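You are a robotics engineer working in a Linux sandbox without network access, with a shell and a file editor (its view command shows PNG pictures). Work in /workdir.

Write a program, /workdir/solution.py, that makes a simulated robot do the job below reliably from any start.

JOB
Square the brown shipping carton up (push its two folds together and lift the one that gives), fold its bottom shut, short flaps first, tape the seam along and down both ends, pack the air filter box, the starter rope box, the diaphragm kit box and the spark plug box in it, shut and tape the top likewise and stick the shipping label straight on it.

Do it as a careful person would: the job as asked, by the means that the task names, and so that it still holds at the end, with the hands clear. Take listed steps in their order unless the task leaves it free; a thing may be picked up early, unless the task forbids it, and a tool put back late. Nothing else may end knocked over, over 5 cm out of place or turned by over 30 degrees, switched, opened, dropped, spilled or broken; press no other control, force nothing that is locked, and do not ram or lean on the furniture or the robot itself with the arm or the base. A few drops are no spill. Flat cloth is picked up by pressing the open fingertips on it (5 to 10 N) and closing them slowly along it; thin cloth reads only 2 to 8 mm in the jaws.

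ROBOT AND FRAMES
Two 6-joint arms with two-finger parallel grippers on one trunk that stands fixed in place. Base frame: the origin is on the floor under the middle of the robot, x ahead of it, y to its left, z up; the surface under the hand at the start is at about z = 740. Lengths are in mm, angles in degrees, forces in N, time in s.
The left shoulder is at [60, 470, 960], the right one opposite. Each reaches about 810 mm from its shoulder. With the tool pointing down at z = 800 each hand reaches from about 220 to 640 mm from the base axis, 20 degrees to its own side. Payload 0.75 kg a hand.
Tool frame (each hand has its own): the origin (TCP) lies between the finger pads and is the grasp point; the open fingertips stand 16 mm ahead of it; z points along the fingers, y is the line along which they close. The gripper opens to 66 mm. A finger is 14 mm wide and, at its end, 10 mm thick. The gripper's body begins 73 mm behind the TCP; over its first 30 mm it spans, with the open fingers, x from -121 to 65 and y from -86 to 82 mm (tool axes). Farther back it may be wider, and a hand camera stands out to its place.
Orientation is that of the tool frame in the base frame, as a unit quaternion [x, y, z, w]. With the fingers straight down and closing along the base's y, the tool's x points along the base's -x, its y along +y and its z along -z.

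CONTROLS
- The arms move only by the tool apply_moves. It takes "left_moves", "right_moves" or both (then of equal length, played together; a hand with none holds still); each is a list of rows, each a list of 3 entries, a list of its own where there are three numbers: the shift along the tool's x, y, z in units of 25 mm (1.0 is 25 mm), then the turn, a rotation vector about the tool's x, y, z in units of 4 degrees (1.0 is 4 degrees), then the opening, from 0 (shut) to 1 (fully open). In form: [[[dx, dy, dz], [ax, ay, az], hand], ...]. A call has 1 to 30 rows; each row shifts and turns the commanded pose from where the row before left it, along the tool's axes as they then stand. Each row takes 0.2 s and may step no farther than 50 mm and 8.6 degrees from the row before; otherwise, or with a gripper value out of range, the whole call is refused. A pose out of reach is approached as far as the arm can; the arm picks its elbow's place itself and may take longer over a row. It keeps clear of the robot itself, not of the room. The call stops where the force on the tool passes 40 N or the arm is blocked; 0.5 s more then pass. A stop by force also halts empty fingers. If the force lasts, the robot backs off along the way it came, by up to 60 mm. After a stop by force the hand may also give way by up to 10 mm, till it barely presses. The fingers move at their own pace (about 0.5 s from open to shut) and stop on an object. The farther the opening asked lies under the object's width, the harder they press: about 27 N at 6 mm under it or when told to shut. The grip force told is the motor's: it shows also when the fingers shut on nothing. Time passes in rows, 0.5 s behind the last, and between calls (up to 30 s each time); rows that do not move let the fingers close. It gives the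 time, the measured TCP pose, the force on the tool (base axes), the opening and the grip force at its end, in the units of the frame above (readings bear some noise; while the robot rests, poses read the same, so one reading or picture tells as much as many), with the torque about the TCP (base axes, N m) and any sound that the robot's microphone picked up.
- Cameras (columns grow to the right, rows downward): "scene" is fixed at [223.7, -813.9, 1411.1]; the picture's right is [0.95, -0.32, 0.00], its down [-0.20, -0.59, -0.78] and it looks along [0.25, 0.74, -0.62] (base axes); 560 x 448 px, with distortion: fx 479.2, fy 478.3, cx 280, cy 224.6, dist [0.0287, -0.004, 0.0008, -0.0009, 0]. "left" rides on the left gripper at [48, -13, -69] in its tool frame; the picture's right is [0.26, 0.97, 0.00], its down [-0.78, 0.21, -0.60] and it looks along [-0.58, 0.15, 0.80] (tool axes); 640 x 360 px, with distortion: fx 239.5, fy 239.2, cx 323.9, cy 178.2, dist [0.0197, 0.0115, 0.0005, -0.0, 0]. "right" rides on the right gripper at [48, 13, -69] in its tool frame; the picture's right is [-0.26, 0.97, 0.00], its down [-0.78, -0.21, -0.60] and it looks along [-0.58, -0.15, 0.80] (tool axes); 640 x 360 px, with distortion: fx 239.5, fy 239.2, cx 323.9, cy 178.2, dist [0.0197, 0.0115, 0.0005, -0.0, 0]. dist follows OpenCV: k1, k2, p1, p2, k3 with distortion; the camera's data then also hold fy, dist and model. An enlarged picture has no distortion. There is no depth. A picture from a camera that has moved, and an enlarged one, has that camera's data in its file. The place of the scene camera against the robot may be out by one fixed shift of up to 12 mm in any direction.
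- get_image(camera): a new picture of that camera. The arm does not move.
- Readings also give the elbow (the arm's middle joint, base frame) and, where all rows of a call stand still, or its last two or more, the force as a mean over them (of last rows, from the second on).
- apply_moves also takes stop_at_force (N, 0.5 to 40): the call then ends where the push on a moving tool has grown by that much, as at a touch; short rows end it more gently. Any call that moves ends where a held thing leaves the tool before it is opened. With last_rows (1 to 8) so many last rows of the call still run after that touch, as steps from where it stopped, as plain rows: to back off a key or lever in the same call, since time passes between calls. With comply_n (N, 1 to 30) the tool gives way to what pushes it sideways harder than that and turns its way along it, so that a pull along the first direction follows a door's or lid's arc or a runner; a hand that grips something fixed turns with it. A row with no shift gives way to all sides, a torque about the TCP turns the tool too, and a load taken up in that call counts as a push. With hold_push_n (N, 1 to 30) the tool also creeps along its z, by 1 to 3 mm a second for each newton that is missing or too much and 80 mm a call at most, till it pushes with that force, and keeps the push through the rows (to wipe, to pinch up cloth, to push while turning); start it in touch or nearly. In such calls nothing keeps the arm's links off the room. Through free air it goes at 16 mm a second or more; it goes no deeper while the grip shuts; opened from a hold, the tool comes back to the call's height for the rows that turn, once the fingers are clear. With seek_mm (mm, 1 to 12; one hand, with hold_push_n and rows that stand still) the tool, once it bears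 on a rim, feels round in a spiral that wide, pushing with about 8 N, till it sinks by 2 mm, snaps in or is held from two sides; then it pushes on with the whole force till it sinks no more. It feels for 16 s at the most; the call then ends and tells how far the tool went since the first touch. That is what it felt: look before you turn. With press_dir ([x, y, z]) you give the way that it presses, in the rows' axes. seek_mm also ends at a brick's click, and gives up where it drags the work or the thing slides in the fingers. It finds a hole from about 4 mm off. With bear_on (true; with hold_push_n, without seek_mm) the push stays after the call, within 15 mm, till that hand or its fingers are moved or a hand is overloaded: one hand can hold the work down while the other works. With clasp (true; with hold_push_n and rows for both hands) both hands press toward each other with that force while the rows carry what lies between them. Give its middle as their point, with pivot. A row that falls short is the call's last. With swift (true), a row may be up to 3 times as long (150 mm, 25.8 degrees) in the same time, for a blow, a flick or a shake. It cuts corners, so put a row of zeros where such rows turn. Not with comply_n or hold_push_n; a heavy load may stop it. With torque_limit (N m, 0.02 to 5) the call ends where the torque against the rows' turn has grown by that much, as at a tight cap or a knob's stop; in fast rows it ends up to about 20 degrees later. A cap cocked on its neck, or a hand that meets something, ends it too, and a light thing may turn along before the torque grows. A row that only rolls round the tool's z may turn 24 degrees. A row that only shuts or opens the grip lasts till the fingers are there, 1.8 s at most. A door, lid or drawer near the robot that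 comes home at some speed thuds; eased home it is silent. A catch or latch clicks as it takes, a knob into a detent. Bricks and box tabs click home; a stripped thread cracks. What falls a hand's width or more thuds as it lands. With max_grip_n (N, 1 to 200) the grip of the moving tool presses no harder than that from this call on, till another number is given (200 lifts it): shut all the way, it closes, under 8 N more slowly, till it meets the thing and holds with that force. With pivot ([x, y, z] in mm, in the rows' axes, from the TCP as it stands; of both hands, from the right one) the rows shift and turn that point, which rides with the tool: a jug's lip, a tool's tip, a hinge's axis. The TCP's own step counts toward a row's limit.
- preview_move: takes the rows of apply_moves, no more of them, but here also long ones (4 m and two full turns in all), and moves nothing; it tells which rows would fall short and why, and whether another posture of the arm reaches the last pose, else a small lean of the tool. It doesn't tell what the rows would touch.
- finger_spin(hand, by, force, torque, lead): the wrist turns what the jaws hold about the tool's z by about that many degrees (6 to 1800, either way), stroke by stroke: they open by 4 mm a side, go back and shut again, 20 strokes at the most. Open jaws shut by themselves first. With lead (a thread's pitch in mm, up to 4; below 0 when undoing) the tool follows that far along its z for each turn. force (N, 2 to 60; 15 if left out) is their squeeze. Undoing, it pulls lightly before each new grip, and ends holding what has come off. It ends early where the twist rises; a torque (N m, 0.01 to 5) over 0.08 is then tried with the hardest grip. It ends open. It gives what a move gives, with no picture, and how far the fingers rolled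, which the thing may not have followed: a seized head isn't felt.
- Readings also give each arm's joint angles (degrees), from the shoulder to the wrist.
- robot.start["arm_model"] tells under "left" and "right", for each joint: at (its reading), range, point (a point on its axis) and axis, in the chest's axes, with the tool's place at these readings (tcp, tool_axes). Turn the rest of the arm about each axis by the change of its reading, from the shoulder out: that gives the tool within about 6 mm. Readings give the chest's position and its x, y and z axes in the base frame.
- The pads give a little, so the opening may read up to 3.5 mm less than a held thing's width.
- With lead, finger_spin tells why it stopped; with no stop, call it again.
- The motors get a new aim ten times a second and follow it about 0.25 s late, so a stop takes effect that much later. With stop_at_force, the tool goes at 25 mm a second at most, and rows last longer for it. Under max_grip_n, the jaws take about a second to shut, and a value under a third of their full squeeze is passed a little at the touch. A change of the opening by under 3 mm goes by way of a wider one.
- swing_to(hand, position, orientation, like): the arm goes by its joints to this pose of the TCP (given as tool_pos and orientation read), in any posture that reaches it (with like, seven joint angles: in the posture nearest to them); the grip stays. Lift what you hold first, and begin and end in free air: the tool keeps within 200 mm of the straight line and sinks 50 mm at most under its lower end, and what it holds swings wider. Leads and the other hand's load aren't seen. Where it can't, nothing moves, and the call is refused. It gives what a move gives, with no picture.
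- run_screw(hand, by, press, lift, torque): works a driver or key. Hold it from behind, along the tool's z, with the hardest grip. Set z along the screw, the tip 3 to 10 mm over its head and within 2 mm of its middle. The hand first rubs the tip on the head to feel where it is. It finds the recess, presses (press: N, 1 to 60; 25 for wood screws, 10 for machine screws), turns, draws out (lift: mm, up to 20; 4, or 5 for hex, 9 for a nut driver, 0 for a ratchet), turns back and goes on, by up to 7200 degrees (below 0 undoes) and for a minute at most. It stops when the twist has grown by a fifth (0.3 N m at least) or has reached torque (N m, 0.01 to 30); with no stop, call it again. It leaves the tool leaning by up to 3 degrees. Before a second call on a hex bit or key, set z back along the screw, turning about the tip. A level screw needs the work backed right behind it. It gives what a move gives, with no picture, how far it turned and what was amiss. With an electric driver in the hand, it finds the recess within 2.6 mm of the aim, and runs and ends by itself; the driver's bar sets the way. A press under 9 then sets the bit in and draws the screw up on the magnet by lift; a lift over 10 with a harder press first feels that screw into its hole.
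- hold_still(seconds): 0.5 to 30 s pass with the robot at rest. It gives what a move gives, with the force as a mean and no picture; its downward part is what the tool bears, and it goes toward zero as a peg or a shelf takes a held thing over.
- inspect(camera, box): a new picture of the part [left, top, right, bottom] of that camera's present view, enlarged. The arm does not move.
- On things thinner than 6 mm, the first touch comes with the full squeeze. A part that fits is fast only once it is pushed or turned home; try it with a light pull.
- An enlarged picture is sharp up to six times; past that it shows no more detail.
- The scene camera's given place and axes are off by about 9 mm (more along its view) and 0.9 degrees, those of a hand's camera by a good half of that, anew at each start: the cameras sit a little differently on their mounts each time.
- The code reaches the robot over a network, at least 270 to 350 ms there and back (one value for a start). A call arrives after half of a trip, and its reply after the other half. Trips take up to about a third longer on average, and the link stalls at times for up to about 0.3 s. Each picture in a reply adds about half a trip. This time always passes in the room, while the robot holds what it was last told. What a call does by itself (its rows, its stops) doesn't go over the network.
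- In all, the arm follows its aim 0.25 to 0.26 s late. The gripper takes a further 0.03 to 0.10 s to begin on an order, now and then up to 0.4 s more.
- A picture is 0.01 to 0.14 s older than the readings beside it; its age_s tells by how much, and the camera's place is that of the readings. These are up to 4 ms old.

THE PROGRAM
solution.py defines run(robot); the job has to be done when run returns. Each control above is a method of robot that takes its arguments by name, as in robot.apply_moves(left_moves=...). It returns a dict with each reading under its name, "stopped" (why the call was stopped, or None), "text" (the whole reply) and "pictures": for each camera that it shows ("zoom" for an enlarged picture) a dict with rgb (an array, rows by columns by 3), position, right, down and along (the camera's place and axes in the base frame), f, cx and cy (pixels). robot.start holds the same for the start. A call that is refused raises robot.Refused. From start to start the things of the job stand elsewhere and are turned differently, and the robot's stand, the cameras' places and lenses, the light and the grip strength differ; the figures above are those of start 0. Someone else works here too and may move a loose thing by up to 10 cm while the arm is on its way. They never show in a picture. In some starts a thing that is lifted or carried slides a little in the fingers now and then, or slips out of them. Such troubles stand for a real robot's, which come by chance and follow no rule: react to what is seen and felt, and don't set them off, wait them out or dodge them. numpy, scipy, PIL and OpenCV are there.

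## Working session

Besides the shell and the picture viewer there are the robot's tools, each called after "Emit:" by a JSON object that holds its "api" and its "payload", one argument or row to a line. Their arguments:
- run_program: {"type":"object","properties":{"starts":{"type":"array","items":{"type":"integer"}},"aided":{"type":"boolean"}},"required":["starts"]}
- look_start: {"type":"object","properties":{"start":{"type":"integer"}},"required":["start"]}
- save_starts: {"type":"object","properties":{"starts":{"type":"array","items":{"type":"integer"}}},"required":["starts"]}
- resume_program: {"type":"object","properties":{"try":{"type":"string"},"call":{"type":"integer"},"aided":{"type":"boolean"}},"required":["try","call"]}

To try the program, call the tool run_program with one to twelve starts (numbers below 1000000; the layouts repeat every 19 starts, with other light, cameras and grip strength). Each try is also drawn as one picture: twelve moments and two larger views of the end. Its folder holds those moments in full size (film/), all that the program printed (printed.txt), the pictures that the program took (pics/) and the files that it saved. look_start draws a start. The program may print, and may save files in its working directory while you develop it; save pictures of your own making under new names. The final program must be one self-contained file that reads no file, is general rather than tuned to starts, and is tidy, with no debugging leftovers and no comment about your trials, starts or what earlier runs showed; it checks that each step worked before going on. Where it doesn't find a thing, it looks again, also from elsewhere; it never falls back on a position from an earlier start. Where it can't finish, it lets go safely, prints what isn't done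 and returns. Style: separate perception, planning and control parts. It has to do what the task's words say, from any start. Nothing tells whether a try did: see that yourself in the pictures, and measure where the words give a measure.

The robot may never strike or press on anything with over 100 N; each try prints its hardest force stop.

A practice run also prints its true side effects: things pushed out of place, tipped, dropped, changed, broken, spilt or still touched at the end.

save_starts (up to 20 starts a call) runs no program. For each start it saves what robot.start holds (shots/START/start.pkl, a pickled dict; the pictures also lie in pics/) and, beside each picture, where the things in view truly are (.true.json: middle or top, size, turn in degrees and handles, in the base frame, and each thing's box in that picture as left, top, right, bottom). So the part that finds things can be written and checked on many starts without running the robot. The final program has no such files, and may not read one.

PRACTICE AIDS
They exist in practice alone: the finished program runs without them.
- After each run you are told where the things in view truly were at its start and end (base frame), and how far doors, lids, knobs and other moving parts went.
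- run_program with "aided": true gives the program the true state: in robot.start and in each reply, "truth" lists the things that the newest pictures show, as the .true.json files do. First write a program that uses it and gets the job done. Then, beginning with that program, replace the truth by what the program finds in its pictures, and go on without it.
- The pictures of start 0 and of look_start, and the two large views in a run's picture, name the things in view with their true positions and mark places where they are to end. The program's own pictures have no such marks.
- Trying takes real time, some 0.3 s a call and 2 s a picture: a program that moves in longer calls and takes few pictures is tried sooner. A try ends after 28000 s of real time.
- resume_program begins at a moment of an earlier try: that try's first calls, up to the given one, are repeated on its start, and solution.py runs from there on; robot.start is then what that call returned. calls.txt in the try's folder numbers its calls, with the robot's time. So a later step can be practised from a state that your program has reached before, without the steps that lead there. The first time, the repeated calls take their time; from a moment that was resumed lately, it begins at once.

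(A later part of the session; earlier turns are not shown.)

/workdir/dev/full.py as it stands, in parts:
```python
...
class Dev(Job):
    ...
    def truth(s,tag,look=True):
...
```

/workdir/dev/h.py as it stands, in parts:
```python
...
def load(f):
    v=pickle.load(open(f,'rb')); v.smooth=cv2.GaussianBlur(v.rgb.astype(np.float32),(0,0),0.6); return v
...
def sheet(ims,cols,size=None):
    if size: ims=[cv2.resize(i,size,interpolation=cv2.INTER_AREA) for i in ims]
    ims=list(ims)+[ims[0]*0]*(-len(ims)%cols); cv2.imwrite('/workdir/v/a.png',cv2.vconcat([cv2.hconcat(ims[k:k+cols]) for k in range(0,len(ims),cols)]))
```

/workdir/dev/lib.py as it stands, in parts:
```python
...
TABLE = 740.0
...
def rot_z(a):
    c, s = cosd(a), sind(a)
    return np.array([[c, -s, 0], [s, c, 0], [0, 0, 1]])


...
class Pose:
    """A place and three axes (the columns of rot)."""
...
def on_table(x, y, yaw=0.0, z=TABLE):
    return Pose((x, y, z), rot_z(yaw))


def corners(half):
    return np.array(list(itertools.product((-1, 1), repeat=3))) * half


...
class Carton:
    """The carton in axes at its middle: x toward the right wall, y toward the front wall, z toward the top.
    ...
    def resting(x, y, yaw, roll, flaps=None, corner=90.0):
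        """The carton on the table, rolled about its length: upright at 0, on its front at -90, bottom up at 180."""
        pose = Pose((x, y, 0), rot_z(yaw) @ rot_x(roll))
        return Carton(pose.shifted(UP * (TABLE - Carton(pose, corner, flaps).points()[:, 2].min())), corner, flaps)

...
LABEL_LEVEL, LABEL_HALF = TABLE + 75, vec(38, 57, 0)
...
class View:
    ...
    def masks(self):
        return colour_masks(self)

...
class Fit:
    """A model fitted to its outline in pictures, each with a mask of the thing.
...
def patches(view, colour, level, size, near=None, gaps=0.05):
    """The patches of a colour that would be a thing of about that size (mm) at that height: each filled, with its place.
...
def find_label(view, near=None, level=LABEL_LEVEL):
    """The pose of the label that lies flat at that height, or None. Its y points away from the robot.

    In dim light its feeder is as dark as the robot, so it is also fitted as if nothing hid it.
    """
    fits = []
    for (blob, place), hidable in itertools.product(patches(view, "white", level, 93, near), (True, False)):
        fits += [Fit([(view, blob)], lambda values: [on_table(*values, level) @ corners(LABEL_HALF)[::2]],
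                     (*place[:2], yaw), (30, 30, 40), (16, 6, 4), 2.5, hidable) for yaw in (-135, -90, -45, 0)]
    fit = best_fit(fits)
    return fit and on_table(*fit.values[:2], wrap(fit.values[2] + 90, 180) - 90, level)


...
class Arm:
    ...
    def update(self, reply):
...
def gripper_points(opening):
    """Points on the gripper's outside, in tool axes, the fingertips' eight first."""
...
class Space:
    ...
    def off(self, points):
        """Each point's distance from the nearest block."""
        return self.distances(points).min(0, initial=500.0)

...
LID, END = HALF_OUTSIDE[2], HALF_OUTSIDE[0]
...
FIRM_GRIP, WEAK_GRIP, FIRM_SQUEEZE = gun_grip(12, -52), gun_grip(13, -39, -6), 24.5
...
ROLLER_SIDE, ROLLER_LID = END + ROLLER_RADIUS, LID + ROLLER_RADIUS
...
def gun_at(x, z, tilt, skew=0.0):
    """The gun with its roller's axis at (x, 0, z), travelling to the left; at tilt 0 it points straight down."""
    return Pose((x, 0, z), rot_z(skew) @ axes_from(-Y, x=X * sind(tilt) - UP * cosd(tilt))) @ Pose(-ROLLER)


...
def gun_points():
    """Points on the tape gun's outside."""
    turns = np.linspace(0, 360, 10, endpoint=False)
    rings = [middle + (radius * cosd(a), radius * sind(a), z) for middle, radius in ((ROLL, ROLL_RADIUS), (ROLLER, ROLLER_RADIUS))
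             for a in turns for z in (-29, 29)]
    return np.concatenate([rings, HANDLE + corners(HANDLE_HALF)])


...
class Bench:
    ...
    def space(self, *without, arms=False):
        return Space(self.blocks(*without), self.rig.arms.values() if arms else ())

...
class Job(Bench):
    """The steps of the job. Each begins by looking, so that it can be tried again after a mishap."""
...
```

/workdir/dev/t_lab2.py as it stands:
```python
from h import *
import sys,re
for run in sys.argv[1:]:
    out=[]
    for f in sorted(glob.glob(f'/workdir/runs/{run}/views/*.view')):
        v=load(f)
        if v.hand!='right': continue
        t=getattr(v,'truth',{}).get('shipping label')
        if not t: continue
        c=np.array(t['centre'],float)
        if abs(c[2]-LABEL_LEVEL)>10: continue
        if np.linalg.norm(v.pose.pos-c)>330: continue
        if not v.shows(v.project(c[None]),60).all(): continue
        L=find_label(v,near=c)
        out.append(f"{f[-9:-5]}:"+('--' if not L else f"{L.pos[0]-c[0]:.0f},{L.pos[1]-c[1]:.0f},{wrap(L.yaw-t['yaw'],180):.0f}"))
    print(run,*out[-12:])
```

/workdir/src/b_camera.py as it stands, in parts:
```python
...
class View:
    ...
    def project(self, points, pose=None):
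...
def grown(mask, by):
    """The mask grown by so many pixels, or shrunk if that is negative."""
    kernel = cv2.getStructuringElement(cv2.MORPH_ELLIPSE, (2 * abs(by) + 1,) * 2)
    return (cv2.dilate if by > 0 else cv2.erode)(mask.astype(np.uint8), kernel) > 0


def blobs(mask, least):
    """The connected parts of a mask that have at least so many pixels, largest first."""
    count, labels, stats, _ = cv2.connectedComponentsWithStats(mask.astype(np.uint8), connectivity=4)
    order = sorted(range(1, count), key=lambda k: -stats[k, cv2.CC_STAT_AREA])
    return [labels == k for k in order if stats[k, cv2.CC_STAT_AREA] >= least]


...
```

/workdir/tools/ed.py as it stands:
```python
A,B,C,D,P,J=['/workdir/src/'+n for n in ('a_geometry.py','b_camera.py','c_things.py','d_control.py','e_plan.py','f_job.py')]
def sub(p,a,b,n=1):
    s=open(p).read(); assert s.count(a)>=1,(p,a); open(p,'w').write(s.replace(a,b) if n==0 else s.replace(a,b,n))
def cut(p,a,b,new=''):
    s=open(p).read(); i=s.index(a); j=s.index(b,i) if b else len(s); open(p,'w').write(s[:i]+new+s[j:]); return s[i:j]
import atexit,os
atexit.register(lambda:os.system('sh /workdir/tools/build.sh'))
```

```bash
cd /workdir/dev; grep -n "def sheet" -A10 h.py; ls -lt /workdir/v | head -3
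```

```text
102:def sheet(ims,cols,size=None):
103-    if size: ims=[cv2.resize(i,size,interpolation=cv2.INTER_AREA) for i in ims]
104-    ims=list(ims)+[ims[0]*0]*(-len(ims)%cols); cv2.imwrite('/workdir/v/a.png',cv2.vconcat([cv2.hconcat(ims[k:k+cols]) for k in range(0,len(ims),cols)]))
total 2544
-rw-r--r-- 1 agent agent  672395 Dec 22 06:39 a.png
-rw-r--r-- 1 agent agent 1928027 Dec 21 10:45 b.png
```

View /workdir/v/a.png

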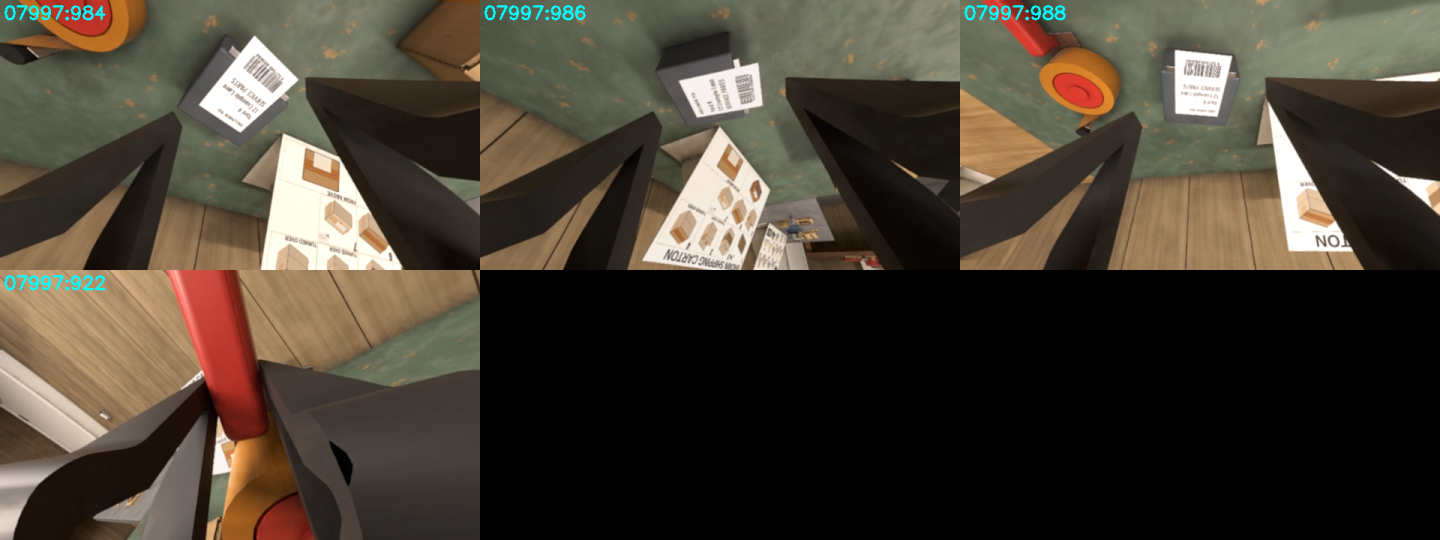

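```bash
cd /workdir/dev; cat > t_lab3.py <<'E'
from h import *
ims=[]
for n in (984,986,988):
    v=load(f'/workdir/runs/079_start97/views/{n:04d}.view'); c=np.array(v.truth['shipping label']['centre'],float)
    ims.append(np.uint8(np.dstack([v.masks['white'],v.masks['pale'],v.masks['robot']])*255))
    for g in (0.05,0.02,0):
        ps=list(patches(v,'white',LABEL_LEVEL,93,c,gaps=g)); print(n,g,[(b.sum(),p.round()) for b,p in ps])
        for blob,place in ps:
            fits=[Fit([(v, blob)], lambda values: [on_table(*values, LABEL_LEVEL) @ corners(LABEL_HALF)[::2]],(*place[:2], yaw), (30, 30, 40), (16, 6, 4), 2.5, False) for yaw in (-135, -90, -45, 0)]
            print('   ',[(round(f.seen,2),round(f.met,2)) for f in fits])
sheet(ims,3,(480,270))
E
python3 t_lab3.py; grep -n '"white"' ../src/*.py
```

```text
984 0.05 [(np.int64(9870), array([ 596., -191.,  815.]))]
    [(np.float64(1.0), np.float64(0.17)), (np.float64(1.0), np.float64(0.53)), (np.float64(1.0), np.float64(0.16)), (np.float64(1.0), np.float64(0.33))]
984 0.02 [(np.int64(9870), array([ 596., -191.,  815.]))]
    [(np.float64(1.0), np.float64(0.17)), (np.float64(1.0), np.float64(0.53)), (np.float64(1.0), np.float64(0.16)), (np.float64(1.0), np.float64(0.33))]
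984 0 [(np.int64(9870), array([ 596., -191.,  815.]))]
    [(np.float64(1.0), np.float64(0.17)), (np.float64(1.0), np.float64(0.53)), (np.float64(1.0), np.float64(0.16)), (np.float64(1.0), np.float64(0.33))]
986 0.05 [(np.int64(6537), array([ 601., -196.,  815.]))]
    [(np.float64(1.0), np.float64(0.27)), (np.float64(1.0), np.float64(0.63)), (np.float64(1.0), np.float64(0.26)), (np.float64(1.0), np.float64(0.16))]
986 0.02 [(np.int64(6537), array([ 601., -196.,  815.]))]
    [(np.float64(1.0), np.float64(0.27)), (np.float64(1.0), np.float64(0.63)), (np.float64(1.0), np.float64(0.26)), (np.float64(1.0), np.float64(0.16))]
986 0 [(np.int64(6537), array([ 601., -196.,  815.]))]
    [(np.float64(1.0), np.float64(0.27)), (np.float64(1.0), np.float64(0.63)), (np.float64(1.0), np.float64(0.26)), (np.float64(1.0), np.float64(0.16))]
988 0.05 [(np.int64(6505), array([ 593., -186.,  815.]))]
    [(np.float64(1.0), np.float64(0.28)), (np.float64(1.0), np.float64(0.72)), (np.float64(1.0), np.float64(0.14)), (np.float64(1.0), np.float64(0.33))]
988 0.02 [(np.int64(6505), array([ 593., -186.,  815.]))]
    [(np.float64(1.0), np.float64(0.28)), (np.float64(1.0), np.float64(0.72)), (np.float64(1.0), np.float64(0.14)), (np.float64(1.0), np.float64(0.33))]
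988 0 [(np.int64(6505), array([ 593., -186.,  815.]))]
    [(np.float64(1.0), np.float64(0.28)), (np.float64(1.0), np.float64(0.72)), (np.float64(1.0), np.float64(0.14)), (np.float64(1.0), np.float64(0.33))]
../src/b_camera.py:120:             "white": (np.hypot(red, blue) < 0.1) & (light > 150)}
../src/c_things.py:140:    for (blob, place), hidable in itertools.product(patches(view, "white", level, 93, near), (True, False)):
../src/c_things.py:335:            self.white |= shown & at_pixels(view.masks["white"], pixels)
```

```bash
cd /workdir/dev; sed -n 95,125p ../src/b_camera.py; cat > t_lab3.py <<'E'
from h import *
ims=[]
for n in (984,986,988):
    v=load(f'/workdir/runs/079_start97/views/{n:04d}.view'); c=np.array(v.truth['shipping label']['centre'],float)
    (blob,place),=patches(v,'white',LABEL_LEVEL,93,c)
    f=Fit([(v, blob)], lambda values: [on_table(*values, LABEL_LEVEL) @ corners(LABEL_HALF)[::2]],(*place[:2], -90), (30, 30, 40), (16, 6, 4), 2.5, False)
    p=v.project(on_table(*f.values,LABEL_LEVEL)@corners(LABEL_HALF)[::2]); m=p.mean(0).astype(int)
    im=cv2.resize(v.rgb[...,::-1],None,fx=3,fy=3,interpolation=cv2.INTER_NEAREST)
    cs,_=cv2.findContours(cv2.resize(np.uint8(blob),None,fx=3,fy=3,interpolation=cv2.INTER_NEAREST),cv2.RETR_EXTERNAL,cv2.CHAIN_APPROX_NONE); cv2.drawContours(im,cs,-1,(0,255,0),1)
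    cv2.polylines(im,[cv2.convexHull(np.int32(p*3+1))],True,(0,0,255),1)
    ims.append(im[(m[1]-80)*3:(m[1]+80)*3,(m[0]-80)*3:(m[0]+80)*3])
sheet(ims,3)
E
python3 t_lab3.py
```

```text
    """Residuals whose squares make the Cauchy loss, so that stray ones count little."""
    return np.sign(residuals) * np.sqrt(np.log1p((residuals / scale) ** 2))


def finger_mask(view):
    """The dark pixels where the fingers of the camera's own hand are; they take on the colour of things near them."""
    fingers = [finger_points(view.opening, side) for side in (1, -1)]
    parts = [view.tool @ np.concatenate([finger, finger[-4:] * (1.2, 1, 1.5)]) for finger in fingers]
    return grown(silhouette(view, parts), 12) & (view.smooth.max(2) < 75)


def colour_masks(view):
    """The picture's pixels by colour. The table's own green takes out the camera's colour cast."""
    logs, light = np.log(cv2.GaussianBlur(view.smooth, (0, 0), 0.6) + 4), view.smooth.max(2)
    red, blue = logs[..., 0] - logs[..., 1], logs[..., 2] - logs[..., 1]
    table = (np.abs(red + 0.15) < 0.12) & (np.abs(blue + 0.14) < 0.13) & (light > 60)
    if table.mean() > 0.02:
        red, blue = red - np.median(red[table]) - 0.14, blue - np.median(blue[table]) - 0.14
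    masks = {"table": np.hypot(red + 0.14, blue + 0.14) < 0.085,
             "card": (red > 0.05) & (red < 0.44) & (blue < -0.1) & (blue > -0.72) & (light > 45),
             "carton": (red > 0.03) & (red < 0.6) & (red - blue > 0.22),
             "blue": (blue > 0.17) & (red < -0.17),
             "green": (red < -0.33) & (blue < -0.2),
             "red": (red > 0.55) & (blue > -0.5),
             "yellow": (blue < -0.62) & (red < 0.1 - 0.22 * blue) & (red > -0.15),
             "white": (np.hypot(red, blue) < 0.1) & (light > 150)}
    masks["pale"] = (light > 1.2 * np.median(light[table] if table.any() else light)) & ~masks["card"] & ~masks["table"]
    fingers, shade = finger_mask(view), (red < -0.07) & (red + blue < -0.12)
    grey = (light < 85) & (light - view.smooth.min(2) < 8 + 0.12 * light) & ~shade
    return {"robot": grown(grown(grey, -3), 3) | fingers, **{name: mask & (light > 22) & ~fingers for name, mask in masks.items()}}
```

View /workdir/v/a.png

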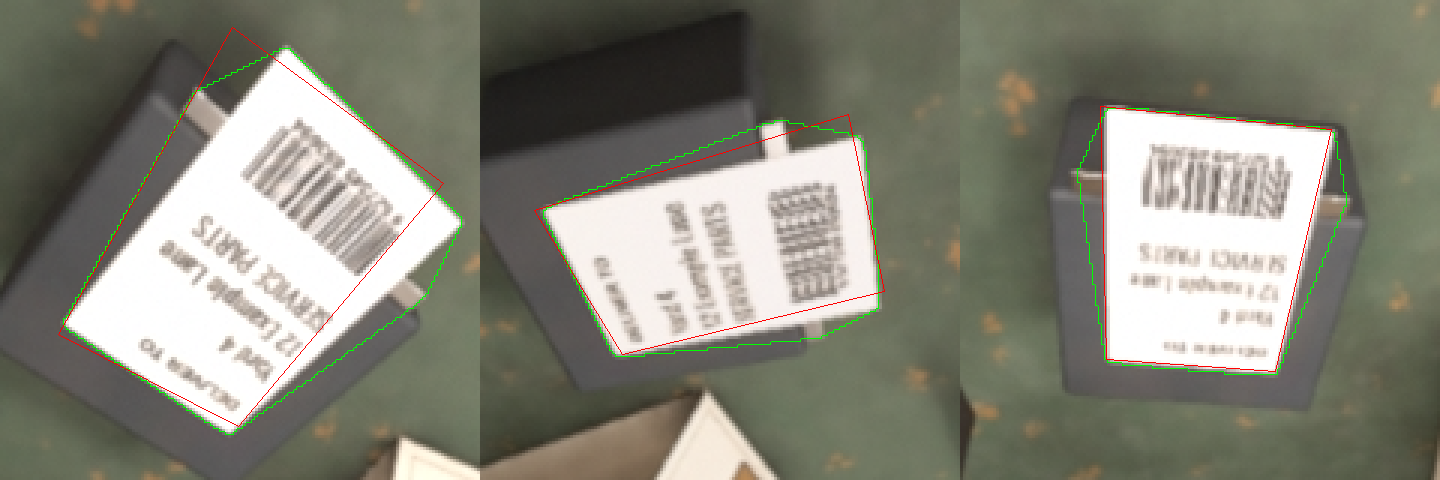

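```bash
cd /workdir; grep -n "^def grown" -A8 src/b_camera.py; grep -n "^def blobs" -A8 src/b_camera.py; PYTHONPATH=tools python3 - <<'E'
from ed import *
sub(C,'''    In dim light its feeder is as dark as the robot, so it is also fitted as if nothing hid it.
    """
    fits = []
    for (blob, place), hidable in itertools.product(patches(view, "white", level, 93, near), (True, False)):
        fits += [Fit([(view, blob)], lambda values: [on_table(*values, level) @ corners(LABEL_HALF)[::2]],
                     (*place[:2], yaw), (30, 30, 40), (16, 6, 4), 2.5, hidable) for yaw in (-135, -90, -45, 0)]
''','''    Its feeder may look as dark as the robot, and the feeder's bar as white as the label.
    """
    fits = []
    for patch, place in patches(view, "white", level, 93, near):
        stub = 1 + int(np.sqrt(patch.sum()) / 14)
        trimmed = grown(grown(grown(view.masks["white"] & patch, stub), -2 * stub), stub)
        for blob, hidable in itertools.product((patch, *map(filled, blobs(trimmed, 80)[:1])), (True, False)):
            fits += [Fit([(view, blob)], lambda values: [on_table(*values, level) @ corners(LABEL_HALF)[::2]],
                         (*place[:2], yaw), (30, 30, 40), (16, 6, 4), 2.5, hidable) for yaw in (-135, -90, -45, 0)]
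''')
E
cd dev; time python3 t_lab2.py 079_start101 079_start100 079_start97 079_start107 079_start103 079_start106
```

```text
58:def grown(mask, by):
59-    """The mask grown by so many pixels, or shrunk if that is negative."""
60-    kernel = cv2.getStructuringElement(cv2.MORPH_ELLIPSE, (2 * abs(by) + 1,) * 2)
61-    return (cv2.dilate if by > 0 else cv2.erode)(mask.astype(np.uint8), kernel) > 0
62-
63-
64-def blobs(mask, least):
65-    """The connected parts of a mask that have at least so many pixels, largest first."""
66-    count, labels, stats, _ = cv2.connectedComponentsWithStats(mask.astype(np.uint8), connectivity=4)
64:def blobs(mask, least):
65-    """The connected parts of a mask that have at least so many pixels, largest first."""
66-    count, labels, stats, _ = cv2.connectedComponentsWithStats(mask.astype(np.uint8), connectivity=4)
67-    order = sorted(range(1, count), key=lambda k: -stats[k, cv2.CC_STAT_AREA])
68-    return [labels == k for k in order if stats[k, cv2.CC_STAT_AREA] >= least]
69-
70-
71-def outline_of(mask):
72-    contours, _ = cv2.findContours(mask.astype(np.uint8), cv2.RETR_EXTERNAL, cv2.CHAIN_APPROX_NONE)
079_start101 0564:8,2,0 0566:8,1,0 0568:8,1,0 0570:8,2,0 0581:8,2,0 0583:9,1,0 0585:8,2,0 0587:8,2,0 0598:8,1,0 0600:8,2,0 0602:8,2,0 0604:8,2,0
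079_start100 0746:-7,2,1
079_start97 0049:2,7,1 0601:-- 0672:-- 0922:-- 0984:3,7,1 0986:3,6,1 0988:1,8,1
079_start107 0464:-- 0536:-6,2,0
079_start103 0531:-- 0562:-4,3,0
079_start106 0783:-1,-1,-0
real	0m22.400s
user	0m22.096s
sys	0m0.463s
```

```bash
cd /workdir; cat tools/rw.py; python3 tools/rw.py 079 2>&1 | cut -c1-220 | head -50; cat runs/080_start*/printed.txt | grep -v "^CK" | cut -c1-220
```

```text
import re,sys,glob,numpy as np
for d in sys.argv[1:]:
  for f in sorted(glob.glob(f'/workdir/runs/{d}*/log.txt')):
    L=open(f).read().splitlines(); C=[]
    for i,l in enumerate(L):
        m=re.match(r'#(\d+) (\w+) .*?rows=(\[.*?\]) t=(\S+) L(\[.*?\]) F(\[.*?\]) w(\S+) R(\[.*?\]) F(\[.*?\]) w(\S+) stop=(.*) q\[(.*?)\](?: g(\S+),(\S+))?',l)
        if m:
            h=re.search(r'heard: ([a-z, ]*)',L[i+1]) if i+1<len(L) and L[i+1].startswith('  ') else None
            C.append(dict(n=int(m.group(1)),rows=(eval(m.group(3))or[0])[0],p=np.array(eval(m.group(8))),F=np.array(eval(m.group(9))),w=float(m.group(10)),q=eval(m.group(12)),g=m.group(14),h=h.group(1).replace(', ','+').strip() if h else '-'))
    for i in range(1,len(C)-5):
        a,b,c=C[i-1],C[i],C[i+1]
        if 18<a['w']<25 and a['q'][9]<-140 and a['rows']<=5 and 4<=b['rows']<=8 and b['p'][1]-a['p'][1]>10 and abs(b['p'][2]-a['p'][2])<8 and c['p'][2]-b['p'][2]>20:
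            u=np.array([-.47,.88,0])
            print(f.split('/')[-2][:3]+'_'+f.split('start')[-1][:-8],b['n'],'z',round(b['p'][2]),'g',round(float(b['g'] or 0)),'w',a['w'],'|',' | '.join(f"r{x['rows']} in{(x['p']-a['p'])@u:.0f} up{x['p'][2]-a['p'][2]:.0f} p{x['w']-a['w']:.1f} {x['h']}" for x in C[i:i+5]))
079_100 221 z 1025 g 31 w 21.7 | r5 in20 up1 p0.4 rip | r7 in22 up29 p0.4 rip | r21 in92 up83 p0.4 rip | r3 in93 up77 p0.3 - | r13 in185 up83 p0.3 rip+rip
079_100 343 z 1021 g 31 w 21.8 | r5 in18 up-2 p0.1 rip | r7 in23 up30 p0.5 rip | r21 in90 up84 p0.0 rip | r3 in92 up78 p0.0 - | r13 in182 up84 p-0.1 rip+rip
079_100 574 z 948 g 31 w 21.6 | r5 in19 up-0 p0.3 rip | r7 in23 up28 p0.9 rip | r22 in90 up83 p-0.1 - | r3 in92 up78 p-0.1 rip | r13 in182 up86 p-0.2 rip+rip
079_100 692 z 950 g 31 w 21.8 | r5 in18 up0 p0.1 rip | r7 in23 up29 p0.9 rip | r22 in91 up84 p0.2 rip | r3 in91 up78 p0.2 - | r13 in183 up85 p0.1 rip+rip
079_101 240 z 1039 g 33 w 21.7 | r5 in17 up-0 p0.1 rip | r8 in19 up33 p0.6 rip | r22 in94 up87 p0.0 rip | r3 in95 up80 p0.1 - | r13 in185 up84 p0.0 rip+rip
079_101 482 z 967 g 33 w 21.9 | r5 in16 up1 p0.1 rip | r8 in20 up35 p0.5 rip | r22 in92 up88 p-0.4 rip | r3 in94 up79 p-0.3 - | r13 in184 up84 p-0.4 rip+rip
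079_103 245 z 1033 g 33 w 21.7 | r5 in17 up2 p0.1 rip | r8 in24 up36 p1.1 rip | r23 in93 up94 p0.2 - | r3 in93 up87 p0.3 rip | r13 in187 up96 p0.2 rip+rip
079_103 493 z 955 g 33 w 21.6 | r5 in18 up-2 p0.3 rip | r8 in23 up38 p1.1 rip | r23 in92 up94 p0.3 rip | r3 in94 up86 p0.4 - | r13 in184 up94 p0.3 rip+rip
079_106 236 z 1031 g 33 w 21.8 | r5 in17 up0 p0.1 - | r8 in23 up35 p1.1 rip+rip | r23 in93 up96 p0.3 - | r3 in94 up89 p0.4 - | r13 in189 up97 p0.3 -
079_106 358 z 1033 g 33 w 21.7 | r5 in20 up2 p0.1 - | r8 in25 up36 p0.8 - | r22 in96 up94 p0.2 - | r3 in100 up89 p0.3 - | r13 in192 up96 p0.2 -
079_106 447 z 1030 g 33 w 22.1 | r5 in17 up-1 p0.1 rip | r8 in21 up36 p0.4 rip | r22 in95 up93 p-0.4 rip | r3 in96 up87 p-0.3 - | r13 in188 up95 p-0.4 rip+rip
079_106 714 z 958 g 33 w 22.0 | r5 in19 up1 p0.3 rip | r8 in22 up36 p0.1 rip | r22 in94 up93 p-0.2 rip | r3 in98 up85 p-0.1 - | r13 in188 up92 p-0.2 rip+rip
079_107 229 z 1031 g 33 w 21.7 | r5 in20 up2 p0.0 rip | r8 in26 up37 p1.3 rip | r23 in94 up93 p0.3 rip | r3 in95 up88 p0.4 - | r13 in191 up94 p0.3 rip+rip
079_107 468 z 953 g 33 w 21.9 | r5 in17 up-1 p0.1 rip | r8 in21 up34 p0.5 snap+rip+snap+rip | r22 in92 up90 p-0.2 rip | r3 in94 up88 p-0.1 rip | r13 in187 up95 p-0.2 rip+rip
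079_97 235 z 1039 g 31 w 21.7 | r5 in20 up1 p0.1 rip | r7 in22 up29 p0.4 rip | r21 in90 up82 p0.2 rip | r3 in92 up75 p0.2 - | r13 in180 up81 p0.1 rip+rip
079_97 361 z 1036 g 31 w 21.6 | r5 in18 up-3 p0.0 rip | r7 in23 up27 p0.7 rip | r21 in88 up81 p-0.1 rip | r3 in90 up76 p0.3 - | r13 in178 up82 p0.0 rip+rip
079_97 604 z 962 g 31 w 21.5 | r5 in19 up-2 p0.0 rip | r7 in23 up27 p0.6 rip | r21 in87 up81 p0.4 rip | r3 in88 up74 p0.4 - | r13 in177 up79 p0.4 rip+rip
079_97 676 z 963 g 30 w 21.8 | r5 in19 up-1 p0.0 rip | r7 in24 up27 p0.8 rip | r21 in88 up81 p0.1 rip | r3 in89 up77 p0.1 - | r13 in176 up83 p0.1 rip+rip
079_97 925 z 962 g 31 w 22.0 | r5 in19 up-2 p-0.2 rip | r7 in25 up30 p0.5 rip | r21 in89 up81 p-0.4 rip | r3 in92 up76 p-0.3 - | r13 in179 up82 p-0.5 rip+rip
tilt 92 skew 0
-52 st 0 3:x-1p0.0- 4:x-1p0.0- 5:x-1p0.0r T(126,16,t-52,92) up x-5p0.5- T(126,39,t-51,91) over r lid - r
-40 st 0 3:x1p0.0- 4:x-2p0.3- 5:x-6p0.8- 6:x-9p1.4Sr T(126,2,t-36,91) up x-13p1.7- T(125,35,t-35,91) over Sr lid r r
-52 dab 0 x-8p2.2Sr x-11p2.5- x-12p2.3r T(123,17,t-44,90) up x-13p2.4- T(123,33,t-44,90) over - lid r r
-25 dab 0 x-19p1.8- x-18p2.3- x-18p1.7- T(121,18,t-20,89) up x-20p1.7- T(122,27,t-20,89) over - lid - -
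-40 std 0 x-11p2.4- T(121,-23,t-32,89) up x-16p3.4- T(123,17,t-31,88) over - lid - -
-25 pry 0 x-15p1.7- x-27p3.2- x-35p3.8- T(122,-26,t-14,89) up x-36p3.8- T(122,12,t-13,88) over - lid - -
-60 st 0 3:x-1p3.9- 4:x-6p4.5- 5:x-8p4.6- 6:x-13p5.5- 7:x-15p6.0- 8:x-18p6.1- T(119,-77,t-38,88) up x-23p7.6- T(122,-0,t-35,87) over r lid - -
-25 std 0 x-18p2.8- T(121,-47,t-17,89) up x-23p3.3- T(121,-7,t-17,88) over - lid - -
-40 dab 0 x-24p4.8- x-24p4.8- x-23p5.0- T(120,-51,t-24,86) up x-25p5.4- T(121,-17,t-23,86) over - lid - -
Mishap: stopped in row 1 (left hand): the held thing left the tool; the commanded pose is now the measured one.
tilt 92 skew -4
-52 st -4 3:x-0p0.0r T(126,15,t-52,91) up x-1p0.0- T(126,41,t-52,90) over r lid - r
-40 st -3 3:x-1p0.0- 4:x-1p0.0- 5:x-5p0.6Sr T(127,9,t-38,91) up x-6p0.8r T(126,40,t-38,91) over r lid - r
-52 dab -4 x-7p1.5Sr x-9p1.3r x-11p1.3r T(122,31,t-48,90) up x-11p1.3r T(123,37,t-47,90) over - lid r r
-25 dab -2 x-17p1.4Sr x-19p1.7- x-20p1.9- T(123,28,t-20,91) up x-21p1.9- T(123,36,t-20,91) over - lid r r
-40 std -3 x-10p1.6- T(122,-6,t-35,90) up x-16p2.4- T(122,28,t-33,90) over - lid r r
-25 pry -2 x-16p2.0- x-26p2.8- x-35p4.0- T(122,-9,t-15,90) up x-37p4.0- T(122,32,t-14,89) over - lid r r
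-60 st -4 3:x8p1.2Sr T(123,-13,t-55,89) up x2p2.3- T(123,11,t-51,88) over - lid - -
-25 std -2 x-16p2.4- T(122,-17,t-20,90) up x-21p2.8- T(122,19,t-19,89) over - lid - -
-40 dab -3 x-17p4.0- x-16p3.4S x-16p3.7- T(121,-16,t-29,88) up x-17p3.8- T(121,9,t-29,88) over - lid - -
Mishap: the diaphragm kit box was missed.
tilt 91 skew -1
-25 dab 0 x-16p1.3r x-19p1.7- x-19p2.2r T(127,30,t-20,90) up x-20p2.1- T(127,40,t-20,90) over r lid - r
-40 std -1 x-9p1.5- T(126,-6,t-34,90) up x-13p2.4- T(126,30,t-33,89) over r lid r r
-25 pry 0 x-11p1.5- x-24p2.9- x-32p3.8- T(127,-8,t-15,89) up x-33p3.9- T(127,33,t-14,89) over r lid r r
-60 st -2 3:x11p0.4r T(126,-4,t-57,89) up x3p2.1- T(126,9,t-52,89) over - lid - -
-25 std 0 x-15p2.3- T(127,-20,t-18,90) up x-19p2.9- T(126,21,t-18,90) over - lid - -
-40 dab -1 x-16p3.8S x-14p3.8- x-14p3.8- T(126,-11,t-28,88) up x-16p4.3- T(125,13,t-28,88) over - lid - -
-52 st -2 3:x-9p4.1- 4:x-12p4.3- 5:x-15p4.5- 6:x-20p5.2- 7:x-23p5.5- 8:x-27p6.3- T(121,-78,t-31,87) up x-29p7.4- T(127,-3,t-28,87) over r lid - -
-40 st -1 3:x-12p2.9- 4:x-15p3.5- 5:x-18p3.7- 6:x-22p4.4- 7:x-28p5.0- 8:x-31p5.7- T(124,-75,t-22,87) up x-34p6.4- T(125,-7,t-22,87) over - lid - -
-52 dab -2 x-28p5.2S x-26p6.1- x-24p6.2- T(122,-79,t-28,86) up x-24p6.3- T(125,-29,t-28,85) over - lid - -
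```

```bash
cd /workdir/dev; cat > t_steep.py <<'E'
from h import *
L={}
for f in sorted(glob.glob('/workdir/runs/0[5-8]*_start*/ck_s[2-4].pkl')):
    k=int(f.split('start')[-1].split('/')[0].split('_')[0]); L[k%19]=f
print(sorted(L))
for k in sorted(L):
    d=pickle.load(open(L[k],'rb')); rig=d['rig']; job=Job(rig); vars(job).update(d['state']['job']); job.boxes={}; job.flat=None; job.carton=None
    o=[]
    for roll in (0,):
        flaps=Carton(Pose()).flaps
        c=Carton.resting(420,-28,-62,roll,flaps); 
        sp=job.space('gun')
        for spot in ((420,-28,-62),(404,-12,-60),(396,4,-62)):
            at=Pose((spot[0],spot[1],TABLE+LID),rot_z(spot[2])); r=[]
            for tilt in (-52,-46,-40,-33,-25):
                P=[at@gun_at(x,z,tilt) for x,z in((ROLLER_SIDE+18,12),(ROLLER_SIDE,12))]
                pts=np.concatenate([g@p for g in P for p in (gun_points(),WEAK_GRIP@gripper_points(22))])
                r.append(int(sp.off(pts).min()))
            o.append(r)
    print(k,job.label.pos[:2].round(),round(job.label.yaw),*o)
E
python3 t_steep.py
```

```text
[0, 1, 2, 3, 4, 5, 6, 7, 8, 9, 10, 11, 12, 13, 14, 16, 17]
0 [ 675. -360.] -113 [43, 49, 51, 62, 75] [58, 65, 68, 77, 93] [78, 84, 87, 95, 110]
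1 [ 638. -157.] -105 [35, 37, 36, 35, 36] [35, 35, 35, 34, 34] [44, 44, 44, 43, 42]
2 [ 606. -189.] -104 [0, -2, -2, -1, 6] [0, 0, -1, 3, 6] [1, 1, 4, 6, 7]
3 [ 526. -254.] -99 [-31, -33, -22, -8, 6] [-31, -29, -18, -8, 6] [-31, -29, -14, -8, 6]
4 [ 611. -269.] -89 [-12, -5, -1, 3, 6] [-5, -5, 5, 3, 16] [9, 5, 11, 3, 22]
5 [ 674. -166.] -98 [68, 66, 64, 62, 62] [65, 65, 61, 59, 60] [72, 69, 70, 68, 72]
6 [ 616. -269.] -90 [-7, -5, 3, 3, 6] [0, 0, 11, 3, 15] [9, 5, 11, 5, 23]
7 [ 703. -250.] -89 [52, 55, 57, 65, 71] [58, 62, 63, 71, 78] [75, 78, 80, 87, 94]
8 [598. -99.] -100 [26, 26, 27, 26, 26] [30, 30, 30, 30, 29] [34, 36, 38, 39, 40]
9 [ 700. -259.] -81 [52, 55, 56, 62, 67] [56, 58, 60, 67, 72] [71, 74, 75, 82, 86]
10 [ 660. -169.] -88 [60, 57, 54, 50, 49] [55, 50, 48, 46, 50] [57, 55, 56, 55, 59]
11 [ 654. -122.] -90 [65, 66, 65, 64, 65] [65, 66, 64, 63, 64] [77, 75, 73, 71, 71]
12 [ 647. -162.] -97 [42, 43, 41, 39, 41] [43, 43, 44, 39, 38] [52, 52, 48, 46, 47]
13 [ 663. -166.] -90 [62, 59, 57, 53, 53] [59, 55, 51, 50, 52] [62, 59, 60, 58, 63]
14 [ 601. -176.] -91 [4, 3, 3, 0, 7] [5, 4, 3, 3, 6] [9, 9, 10, 6, 7]
16 [ 668. -265.] -92 [17, 19, 23, 31, 39] [24, 27, 30, 39, 47] [40, 44, 46, 56, 62]
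17 [ 644. -305.] -83 [9, 5, 11, 9, 25] [9, 10, 15, 31, 41] [18, 25, 28, 43, 56]
```

```bash
cd /workdir; grep -n "FIRST_TILT\|TAPE_LEG\|WALL_FORCE\|plan_taping\|sounds\|\.force\b\|rig.reply\|self.reply\|\.wait(" src/*.py dev/full.py dev/dry*.py | cut -c1-150; sed -n 1,60p dev/dry_all.py
```

```text
src/d_control.py:43:        self.force = np.array(reply.get(f"{self.hand}_mean force", value("contact_force")), float)
src/d_control.py:133:        self.reply, self.sounds = robot.start, []
src/d_control.py:136:        self.reply = reply
src/d_control.py:139:        for sounds in re.findall(r"^heard: (.*)$", reply["text"], re.MULTILINE):
src/d_control.py:140:            self.sounds += re.findall(r"\w+", sounds)
src/e_plan.py:428:TAPE_LEG, FIRST_TILT = 48.0, -25.0
src/e_plan.py:439:def plan_taping(arm, at, grip):
src/e_plan.py:446:    low = LID - TAPE_LEG
src/e_plan.py:449:    skew = next((skew for skew in range(0, -13, -1) if reaches(up, FIRST_TILT, skew, TAPING_START)), None)
src/e_plan.py:457:    return all(q is not None and q[ELBOW] > 29 for q in holds) and plan_taping(arms["right"], at, grip) is not None
src/e_plan.py:463:    tools = np.concatenate([clasp, gun_at(ROLLER_SIDE + 18, LID - TAPE_LEG, FIRST_TILT) @ gun_points()])
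src/f_job.py:184:WALL_FORCE, SEAM_FORCE, DAB_FORCE = 6.0, 8.0, 6.0
src/f_job.py:711:        rig, key = self.rig, functools.partial(self.rolling, tilt=FIRST_TILT, skew=skew)
src/f_job.py:712:        low, press, width = LID - TAPE_LEG + (0 if self.taping_grip is FIRM_GRIP else 6), -WALL_FORCE * X, rig.right.width
src/f_job.py:763:        roll_to(wall, top - TAPE_LEG)
src/f_job.py:764:        roll_to(self.roller[0] - 4, top - TAPE_LEG)
src/f_job.py:789:        skew, tilt = planned(plan_taping(self.rig.right, at, self.taping_grip), "get the tape gun round the carton")
src/f_job.py:790:        self.persist(functools.partial(self.take_gun, at @ gun_at(ROLLER_SIDE + 30, LID - TAPE_LEG + 25, FIRST_TILT, skew)), free, tr
dev/full.py:10:        with open('notes.txt','a') as f: print(f"[{rb.n} t{s.rig.reply['t']:.0f} c{time.process_time():.0f}]",*a,file=f)
"""kinematic dry run of the whole job on true layouts: python3 dry_all.py LAST k..."""
import sys,traceback
from h import *
from lay import things
import lib
src=open('dry.py').read(); exec(src[src.index('class Mock'):src.index('run,name=')])
STIFFNESS[:]=1e6
lib.find_label=lambda *a,**k:None; lib.gone_from=lambda *a:False; lib.box_in_carton=lambda *a:True
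Rig.look=lambda s,h:True
class Dry(Job):
    def calibrate_arms(s):
        T=s.T; c=T.get('carton',dict(centre=[430,10],yaw=-90)); s.rest(*HANDS); flat=on_table(*c['centre'][:2],c['yaw'])
        s.search('f',lambda v:1,[vec(400,-70,TABLE)],('right',),420)
        for h in ('right','left'):
            for q in calibration_postures(s.rig.arms[h],flat@(FLAT_MIDDLE,0,5)): s.go(h,q)
            s.rest(h)
        s.flat=flat
    def survey(s):
        T=s.T; o=[s.look_at('left',t,370,62) for t in [vec(330,450,TABLE),vec(480,320,TABLE),vec(600,80,TABLE)]]; s.rest('left')
        o+=[s.look_at('right',t,370,55) for t in [vec(620,-200,TABLE),s.flat.pos+(70,-400,0)]]; s.rest('right')
        if not all(o): s.o.append(str(o))
        t=T['shipping label']; s.label=on_table(*t['centre'][:2],t['yaw'],LABEL_LEVEL)
        t=T.get('red tape gun',dict(centre=[s.flat.pos[0]+44,s.flat.pos[1]-401],yaw=10)); s.gun=on_table(*t['centre'][:2],t['yaw'],GUN_LEVEL)
        s.boxes={n:(on_table(*T[n]['centre'][:2],T[n]['yaw'],TABLE+BOXES[n][2]),BOXES[n]) for n in BOXES}
        s.table=TableMap([]); P=s.table.PLACES; s.bare=(P[...,0]>min(290,s.flat.pos[0]-120))&(P[...,0]<s.flat.pos[0]+250)&(P[...,1]<s.label.pos[1]+740)
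        fx=max(s.flat.pos[0]+265,max(b[0].pos[0] for b in s.boxes.values())+40); s.board=[(Pose((fx+b+100,s.label.pos[1]+335,TABLE)),vec(100,250,H)) for b,H in((0,60),(25,130),(60,280))]
    def see_box(s,n,view=None):
        if not view: s.search(n,lambda v:1,[s.boxes[n][0].pos],('left',),260)
    def see_flat(s): s.search('flat',lambda v:1,[s.flat@(FLAT_MIDDLE,0,0)],('right','left'),380)
    def gun_slip(s): return 0
    def choose_grip(s): s.taping_grip=(FIRM_GRIP,WEAK_GRIP)[int(os.environ.get("G",0))]
    def tape_seam(s,bare):
        super().tape_seam(bare); s.bare_={'left end'} if len(bare)==3 and s.taping_grip is WEAK_GRIP else set()
    def turn_round(s):
        super().turn_round()
    def see_carton(s,hands=HANDS):
        o=[s.look_at(h,s.carton.pose.pos,370,50,0) for h in hands]
        if not all(o): s.o.append(f'noview{o}')
        if s.carton.roll!=-90: s.carton.corner=90.
        if s.carton.roll!=-90 and s.carton.pose.yaw>0: s.carton=s.carton.reversed()
        return [1,1]
    def see_gun(s): s.search('gun',lambda v:1,[s.gun.pos],('right',),270)
    def search(s,what,find,*a):
        super().search(what,lambda v:1,*a); return s.label
    def holds(s,*a): return True
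    def press_folds(s,f,*st,**k): super().press_folds(f,*st,**k); return -.5*st[-1][0]
    def bare_stretches(s):
        lib.lacks_tape=lambda v,*a:(len(v)>1 and a[-1] is all and s.o.append('noclose'))
        return super().bare_stretches() or s.bare_
    def check_label(s): s.see_carton(); s.search('l',0,[s.carton.pose.pos+LID*UP],HANDS,280)
    def fetch_box(s,n,rather_shove):
        p=s.boxes[n][0].pos; super().fetch_box(n,rather_shove); P,H=s.boxes[n]; s.boxes[n]=(P.shifted(P.pos-p),H); s.o.append(f'{s.how} {n[:3]}{p[:2].astype(int)}{s.boxes[n][0].pos[:2].astype(int)}')
    def drag_box(s,h,a,b,w): super().drag_box(h,a,b,w); s.how='drag'+h[0]; s.mv=(a,b,w)
    def shove_box(s,h,a,b,w): super().shove_box(h,a,b,w); s.how='shove'; s.mv=(a,b,w)
    def put_box_down(s,*a):
        n=s.box_in_hand[0]; super().put_box_down(*a); s.o.append(n[:3])
    def slide_flat(s,p): s.o.append(f'slide{(p.pos-s.flat.pos)[:2].astype(int)}'); super().slide_flat(p)
    def carry(s,*a):
        r=super().carry(*a)
        if not r: s.o.append(f'nocarry{a}')
```

```bash
cd /workdir; grep -v "^CK" runs/079_start97/printed.txt | cut -c1-200; grep -n "out of reach" -B3 runs/079_start97/log.txt | grep -v "^--" | sed -E 's/L\[[^]]*\] F\[[^]]*\] w[0-9.]* //' | cut -c1-260 | head -24
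```

```text
edge 32 235:rip 236:rip 237:rip
edge 31 361:rip 362:rip 363:rip
edge 31 604:rip 605:rip 606:rip
Mishap: the tape is missing on the left end and the middle.
edge 31 676:rip 677:rip 678:rip
SHORT 729 hed as far as the arm can: row 1 (row 1: the arm would meet the robot's body; short by 3.0 mm and 1.0 degrees)
Mishap: right hand out of reach, approached as far as the arm can: row 1 (row 1: the arm would meet the robot's body; short by 3.0 mm and 1.0 degrees).
SHORT 733 ed as far as the arm can: row 1 (row 1: the arm would meet the robot's body; short by 16.0 mm and 1.0 degrees)
SHORT 795 hed as far as the arm can: row 1 (row 1: the arm would meet the robot's body; short by 8.0 mm and 1.0 degrees)
Mishap: right hand out of reach, approached as far as the arm can: row 1 (row 1: the arm would meet the robot's body; short by 8.0 mm and 1.0 degrees).
SHORT 798 hed as far as the arm can: row 1 (row 1: the arm would meet the robot's body; short by 3.0 mm and 0.0 degrees)
edge 31 925:rip 926:rip 927:rip
steps done to 13
752-#727 apply_moves {} rows=[11] t=1723.8 R[328.4, -86.4, 810.5] F[0.4, -4.0, 1.6] w39.4 stop=None q[28, 59, 53, -134, -80, 49, 74, 34, 114, 89, -50, -90] g0.1,0.2
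753-#728 apply_moves {} rows=[1, 1] t=1724.8 R[328.6, -83.3, 807.3] F[1.6, -4.8, 2.3] w39.4 stop=None q[28, 59, 54, -134, -80, 49, 74, 35, 114, 90, -50, -90] g0.1,0.1
754-#729 apply_moves {} rows=[1] t=1725.9 R[328.5, -83.0, 807.1] F[0.4, -3.5, 3.8] w39.4 stop=None q[28, 59, 54, -134, -80, 49, 74, 35, 113, 90, -50, -90] g0.0,0.0
755:   right hand out of reach, approached as far as the arm can: row 1 (row 1: the arm would meet the robot's body; short by 3.0 mm and 1.0 degrees)
757-#731 apply_moves {} rows=[2] t=1728.4 R[328.3, -82.5, 807.2] F[0.9, -2.9, 1.8] w39.4 stop=None q[28, 59, 54, -134, -80, 49, 74, 35, 113, 90, -50, -90] g0.0,0.2
758-#732 apply_moves {} rows=[2] t=1729.7 R[328.3, -83.6, 806.6] F[1.7, 2.6, 1.3] w47.6 stop=None q[28, 59, 54, -134, -80, 49, 74, 35, 114, 89, -50, -89] g0.2,0.1
759-#733 apply_moves {} rows=[8] t=1730.8 R[328.1, -84.2, 806.3] F[3.2, 4.4, -2.7] w47.6 stop=None q[28, 59, 54, -134, -80, 49, 74, 35, 114, 90, -50, -89] g0.0,0.1
760:   right hand out of reach, approached as far as the arm can: row 1 (row 1: the arm would meet the robot's body; short by 16.0 mm and 1.0 degrees)
820-#793 apply_moves {} rows=[11] t=1921.9 R[328.7, -79.0, 808.1] F[0.0, -4.5, 1.9] w39.6 stop=None q[28, 58, 56, -134, -79, 48, 74, 35, 113, 90, -50, -91] g0.0,0.1
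821-#794 apply_moves {} rows=[1, 1] t=1922.9 R[328.2, -79.2, 807.0] F[0.6, -5.3, 2.6] w39.6 stop=None q[27, 58, 56, -134, -79, 48, 74, 35, 113, 90, -50, -91] g0.1,0.0
822-#795 apply_moves {} rows=[1, 1] t=1924.0 R[328.1, -79.2, 807.1] F[1.7, -5.2, 1.4] w39.6 stop=None q[27, 58, 55, -134, -80, 48, 74, 35, 112, 91, -50, -91] g0.0,0.0
823:   right hand out of reach, approached as far as the arm can: row 1 (row 1: the arm would meet the robot's body; short by 8.0 mm and 1.0 degrees)
824-#796 apply_moves {} rows=[2] t=1925.2 R[328.1, -79.0, 807.2] F[2.0, -5.8, 1.6] w39.6 stop=None q[27, 58, 54, -134, -80, 48, 74, 35, 112, 91, -50, -91] g0.0,0.0
825-#797 apply_moves {} rows=[2] t=1926.5 R[328.1, -80.0, 806.6] F[1.4, -4.2, 2.4] w47.7 stop=None q[27, 58, 54, -134, -80, 48, 74, 36, 112, 91, -50, -92] g0.1,0.1
826-#798 apply_moves {} rows=[8] t=1927.6 R[328.2, -82.7, 806.8] F[2.9, 0.7, -2.0] w47.7 stop=None q[27, 58, 54, -134, -80, 48, 74, 36, 112, 92, -51, -92] g0.1,0.1
827:   right hand out of reach, approached as far as the arm can: row 1 (row 1: the arm would meet the robot's body; short by 3.0 mm and 0.0 degrees)
```

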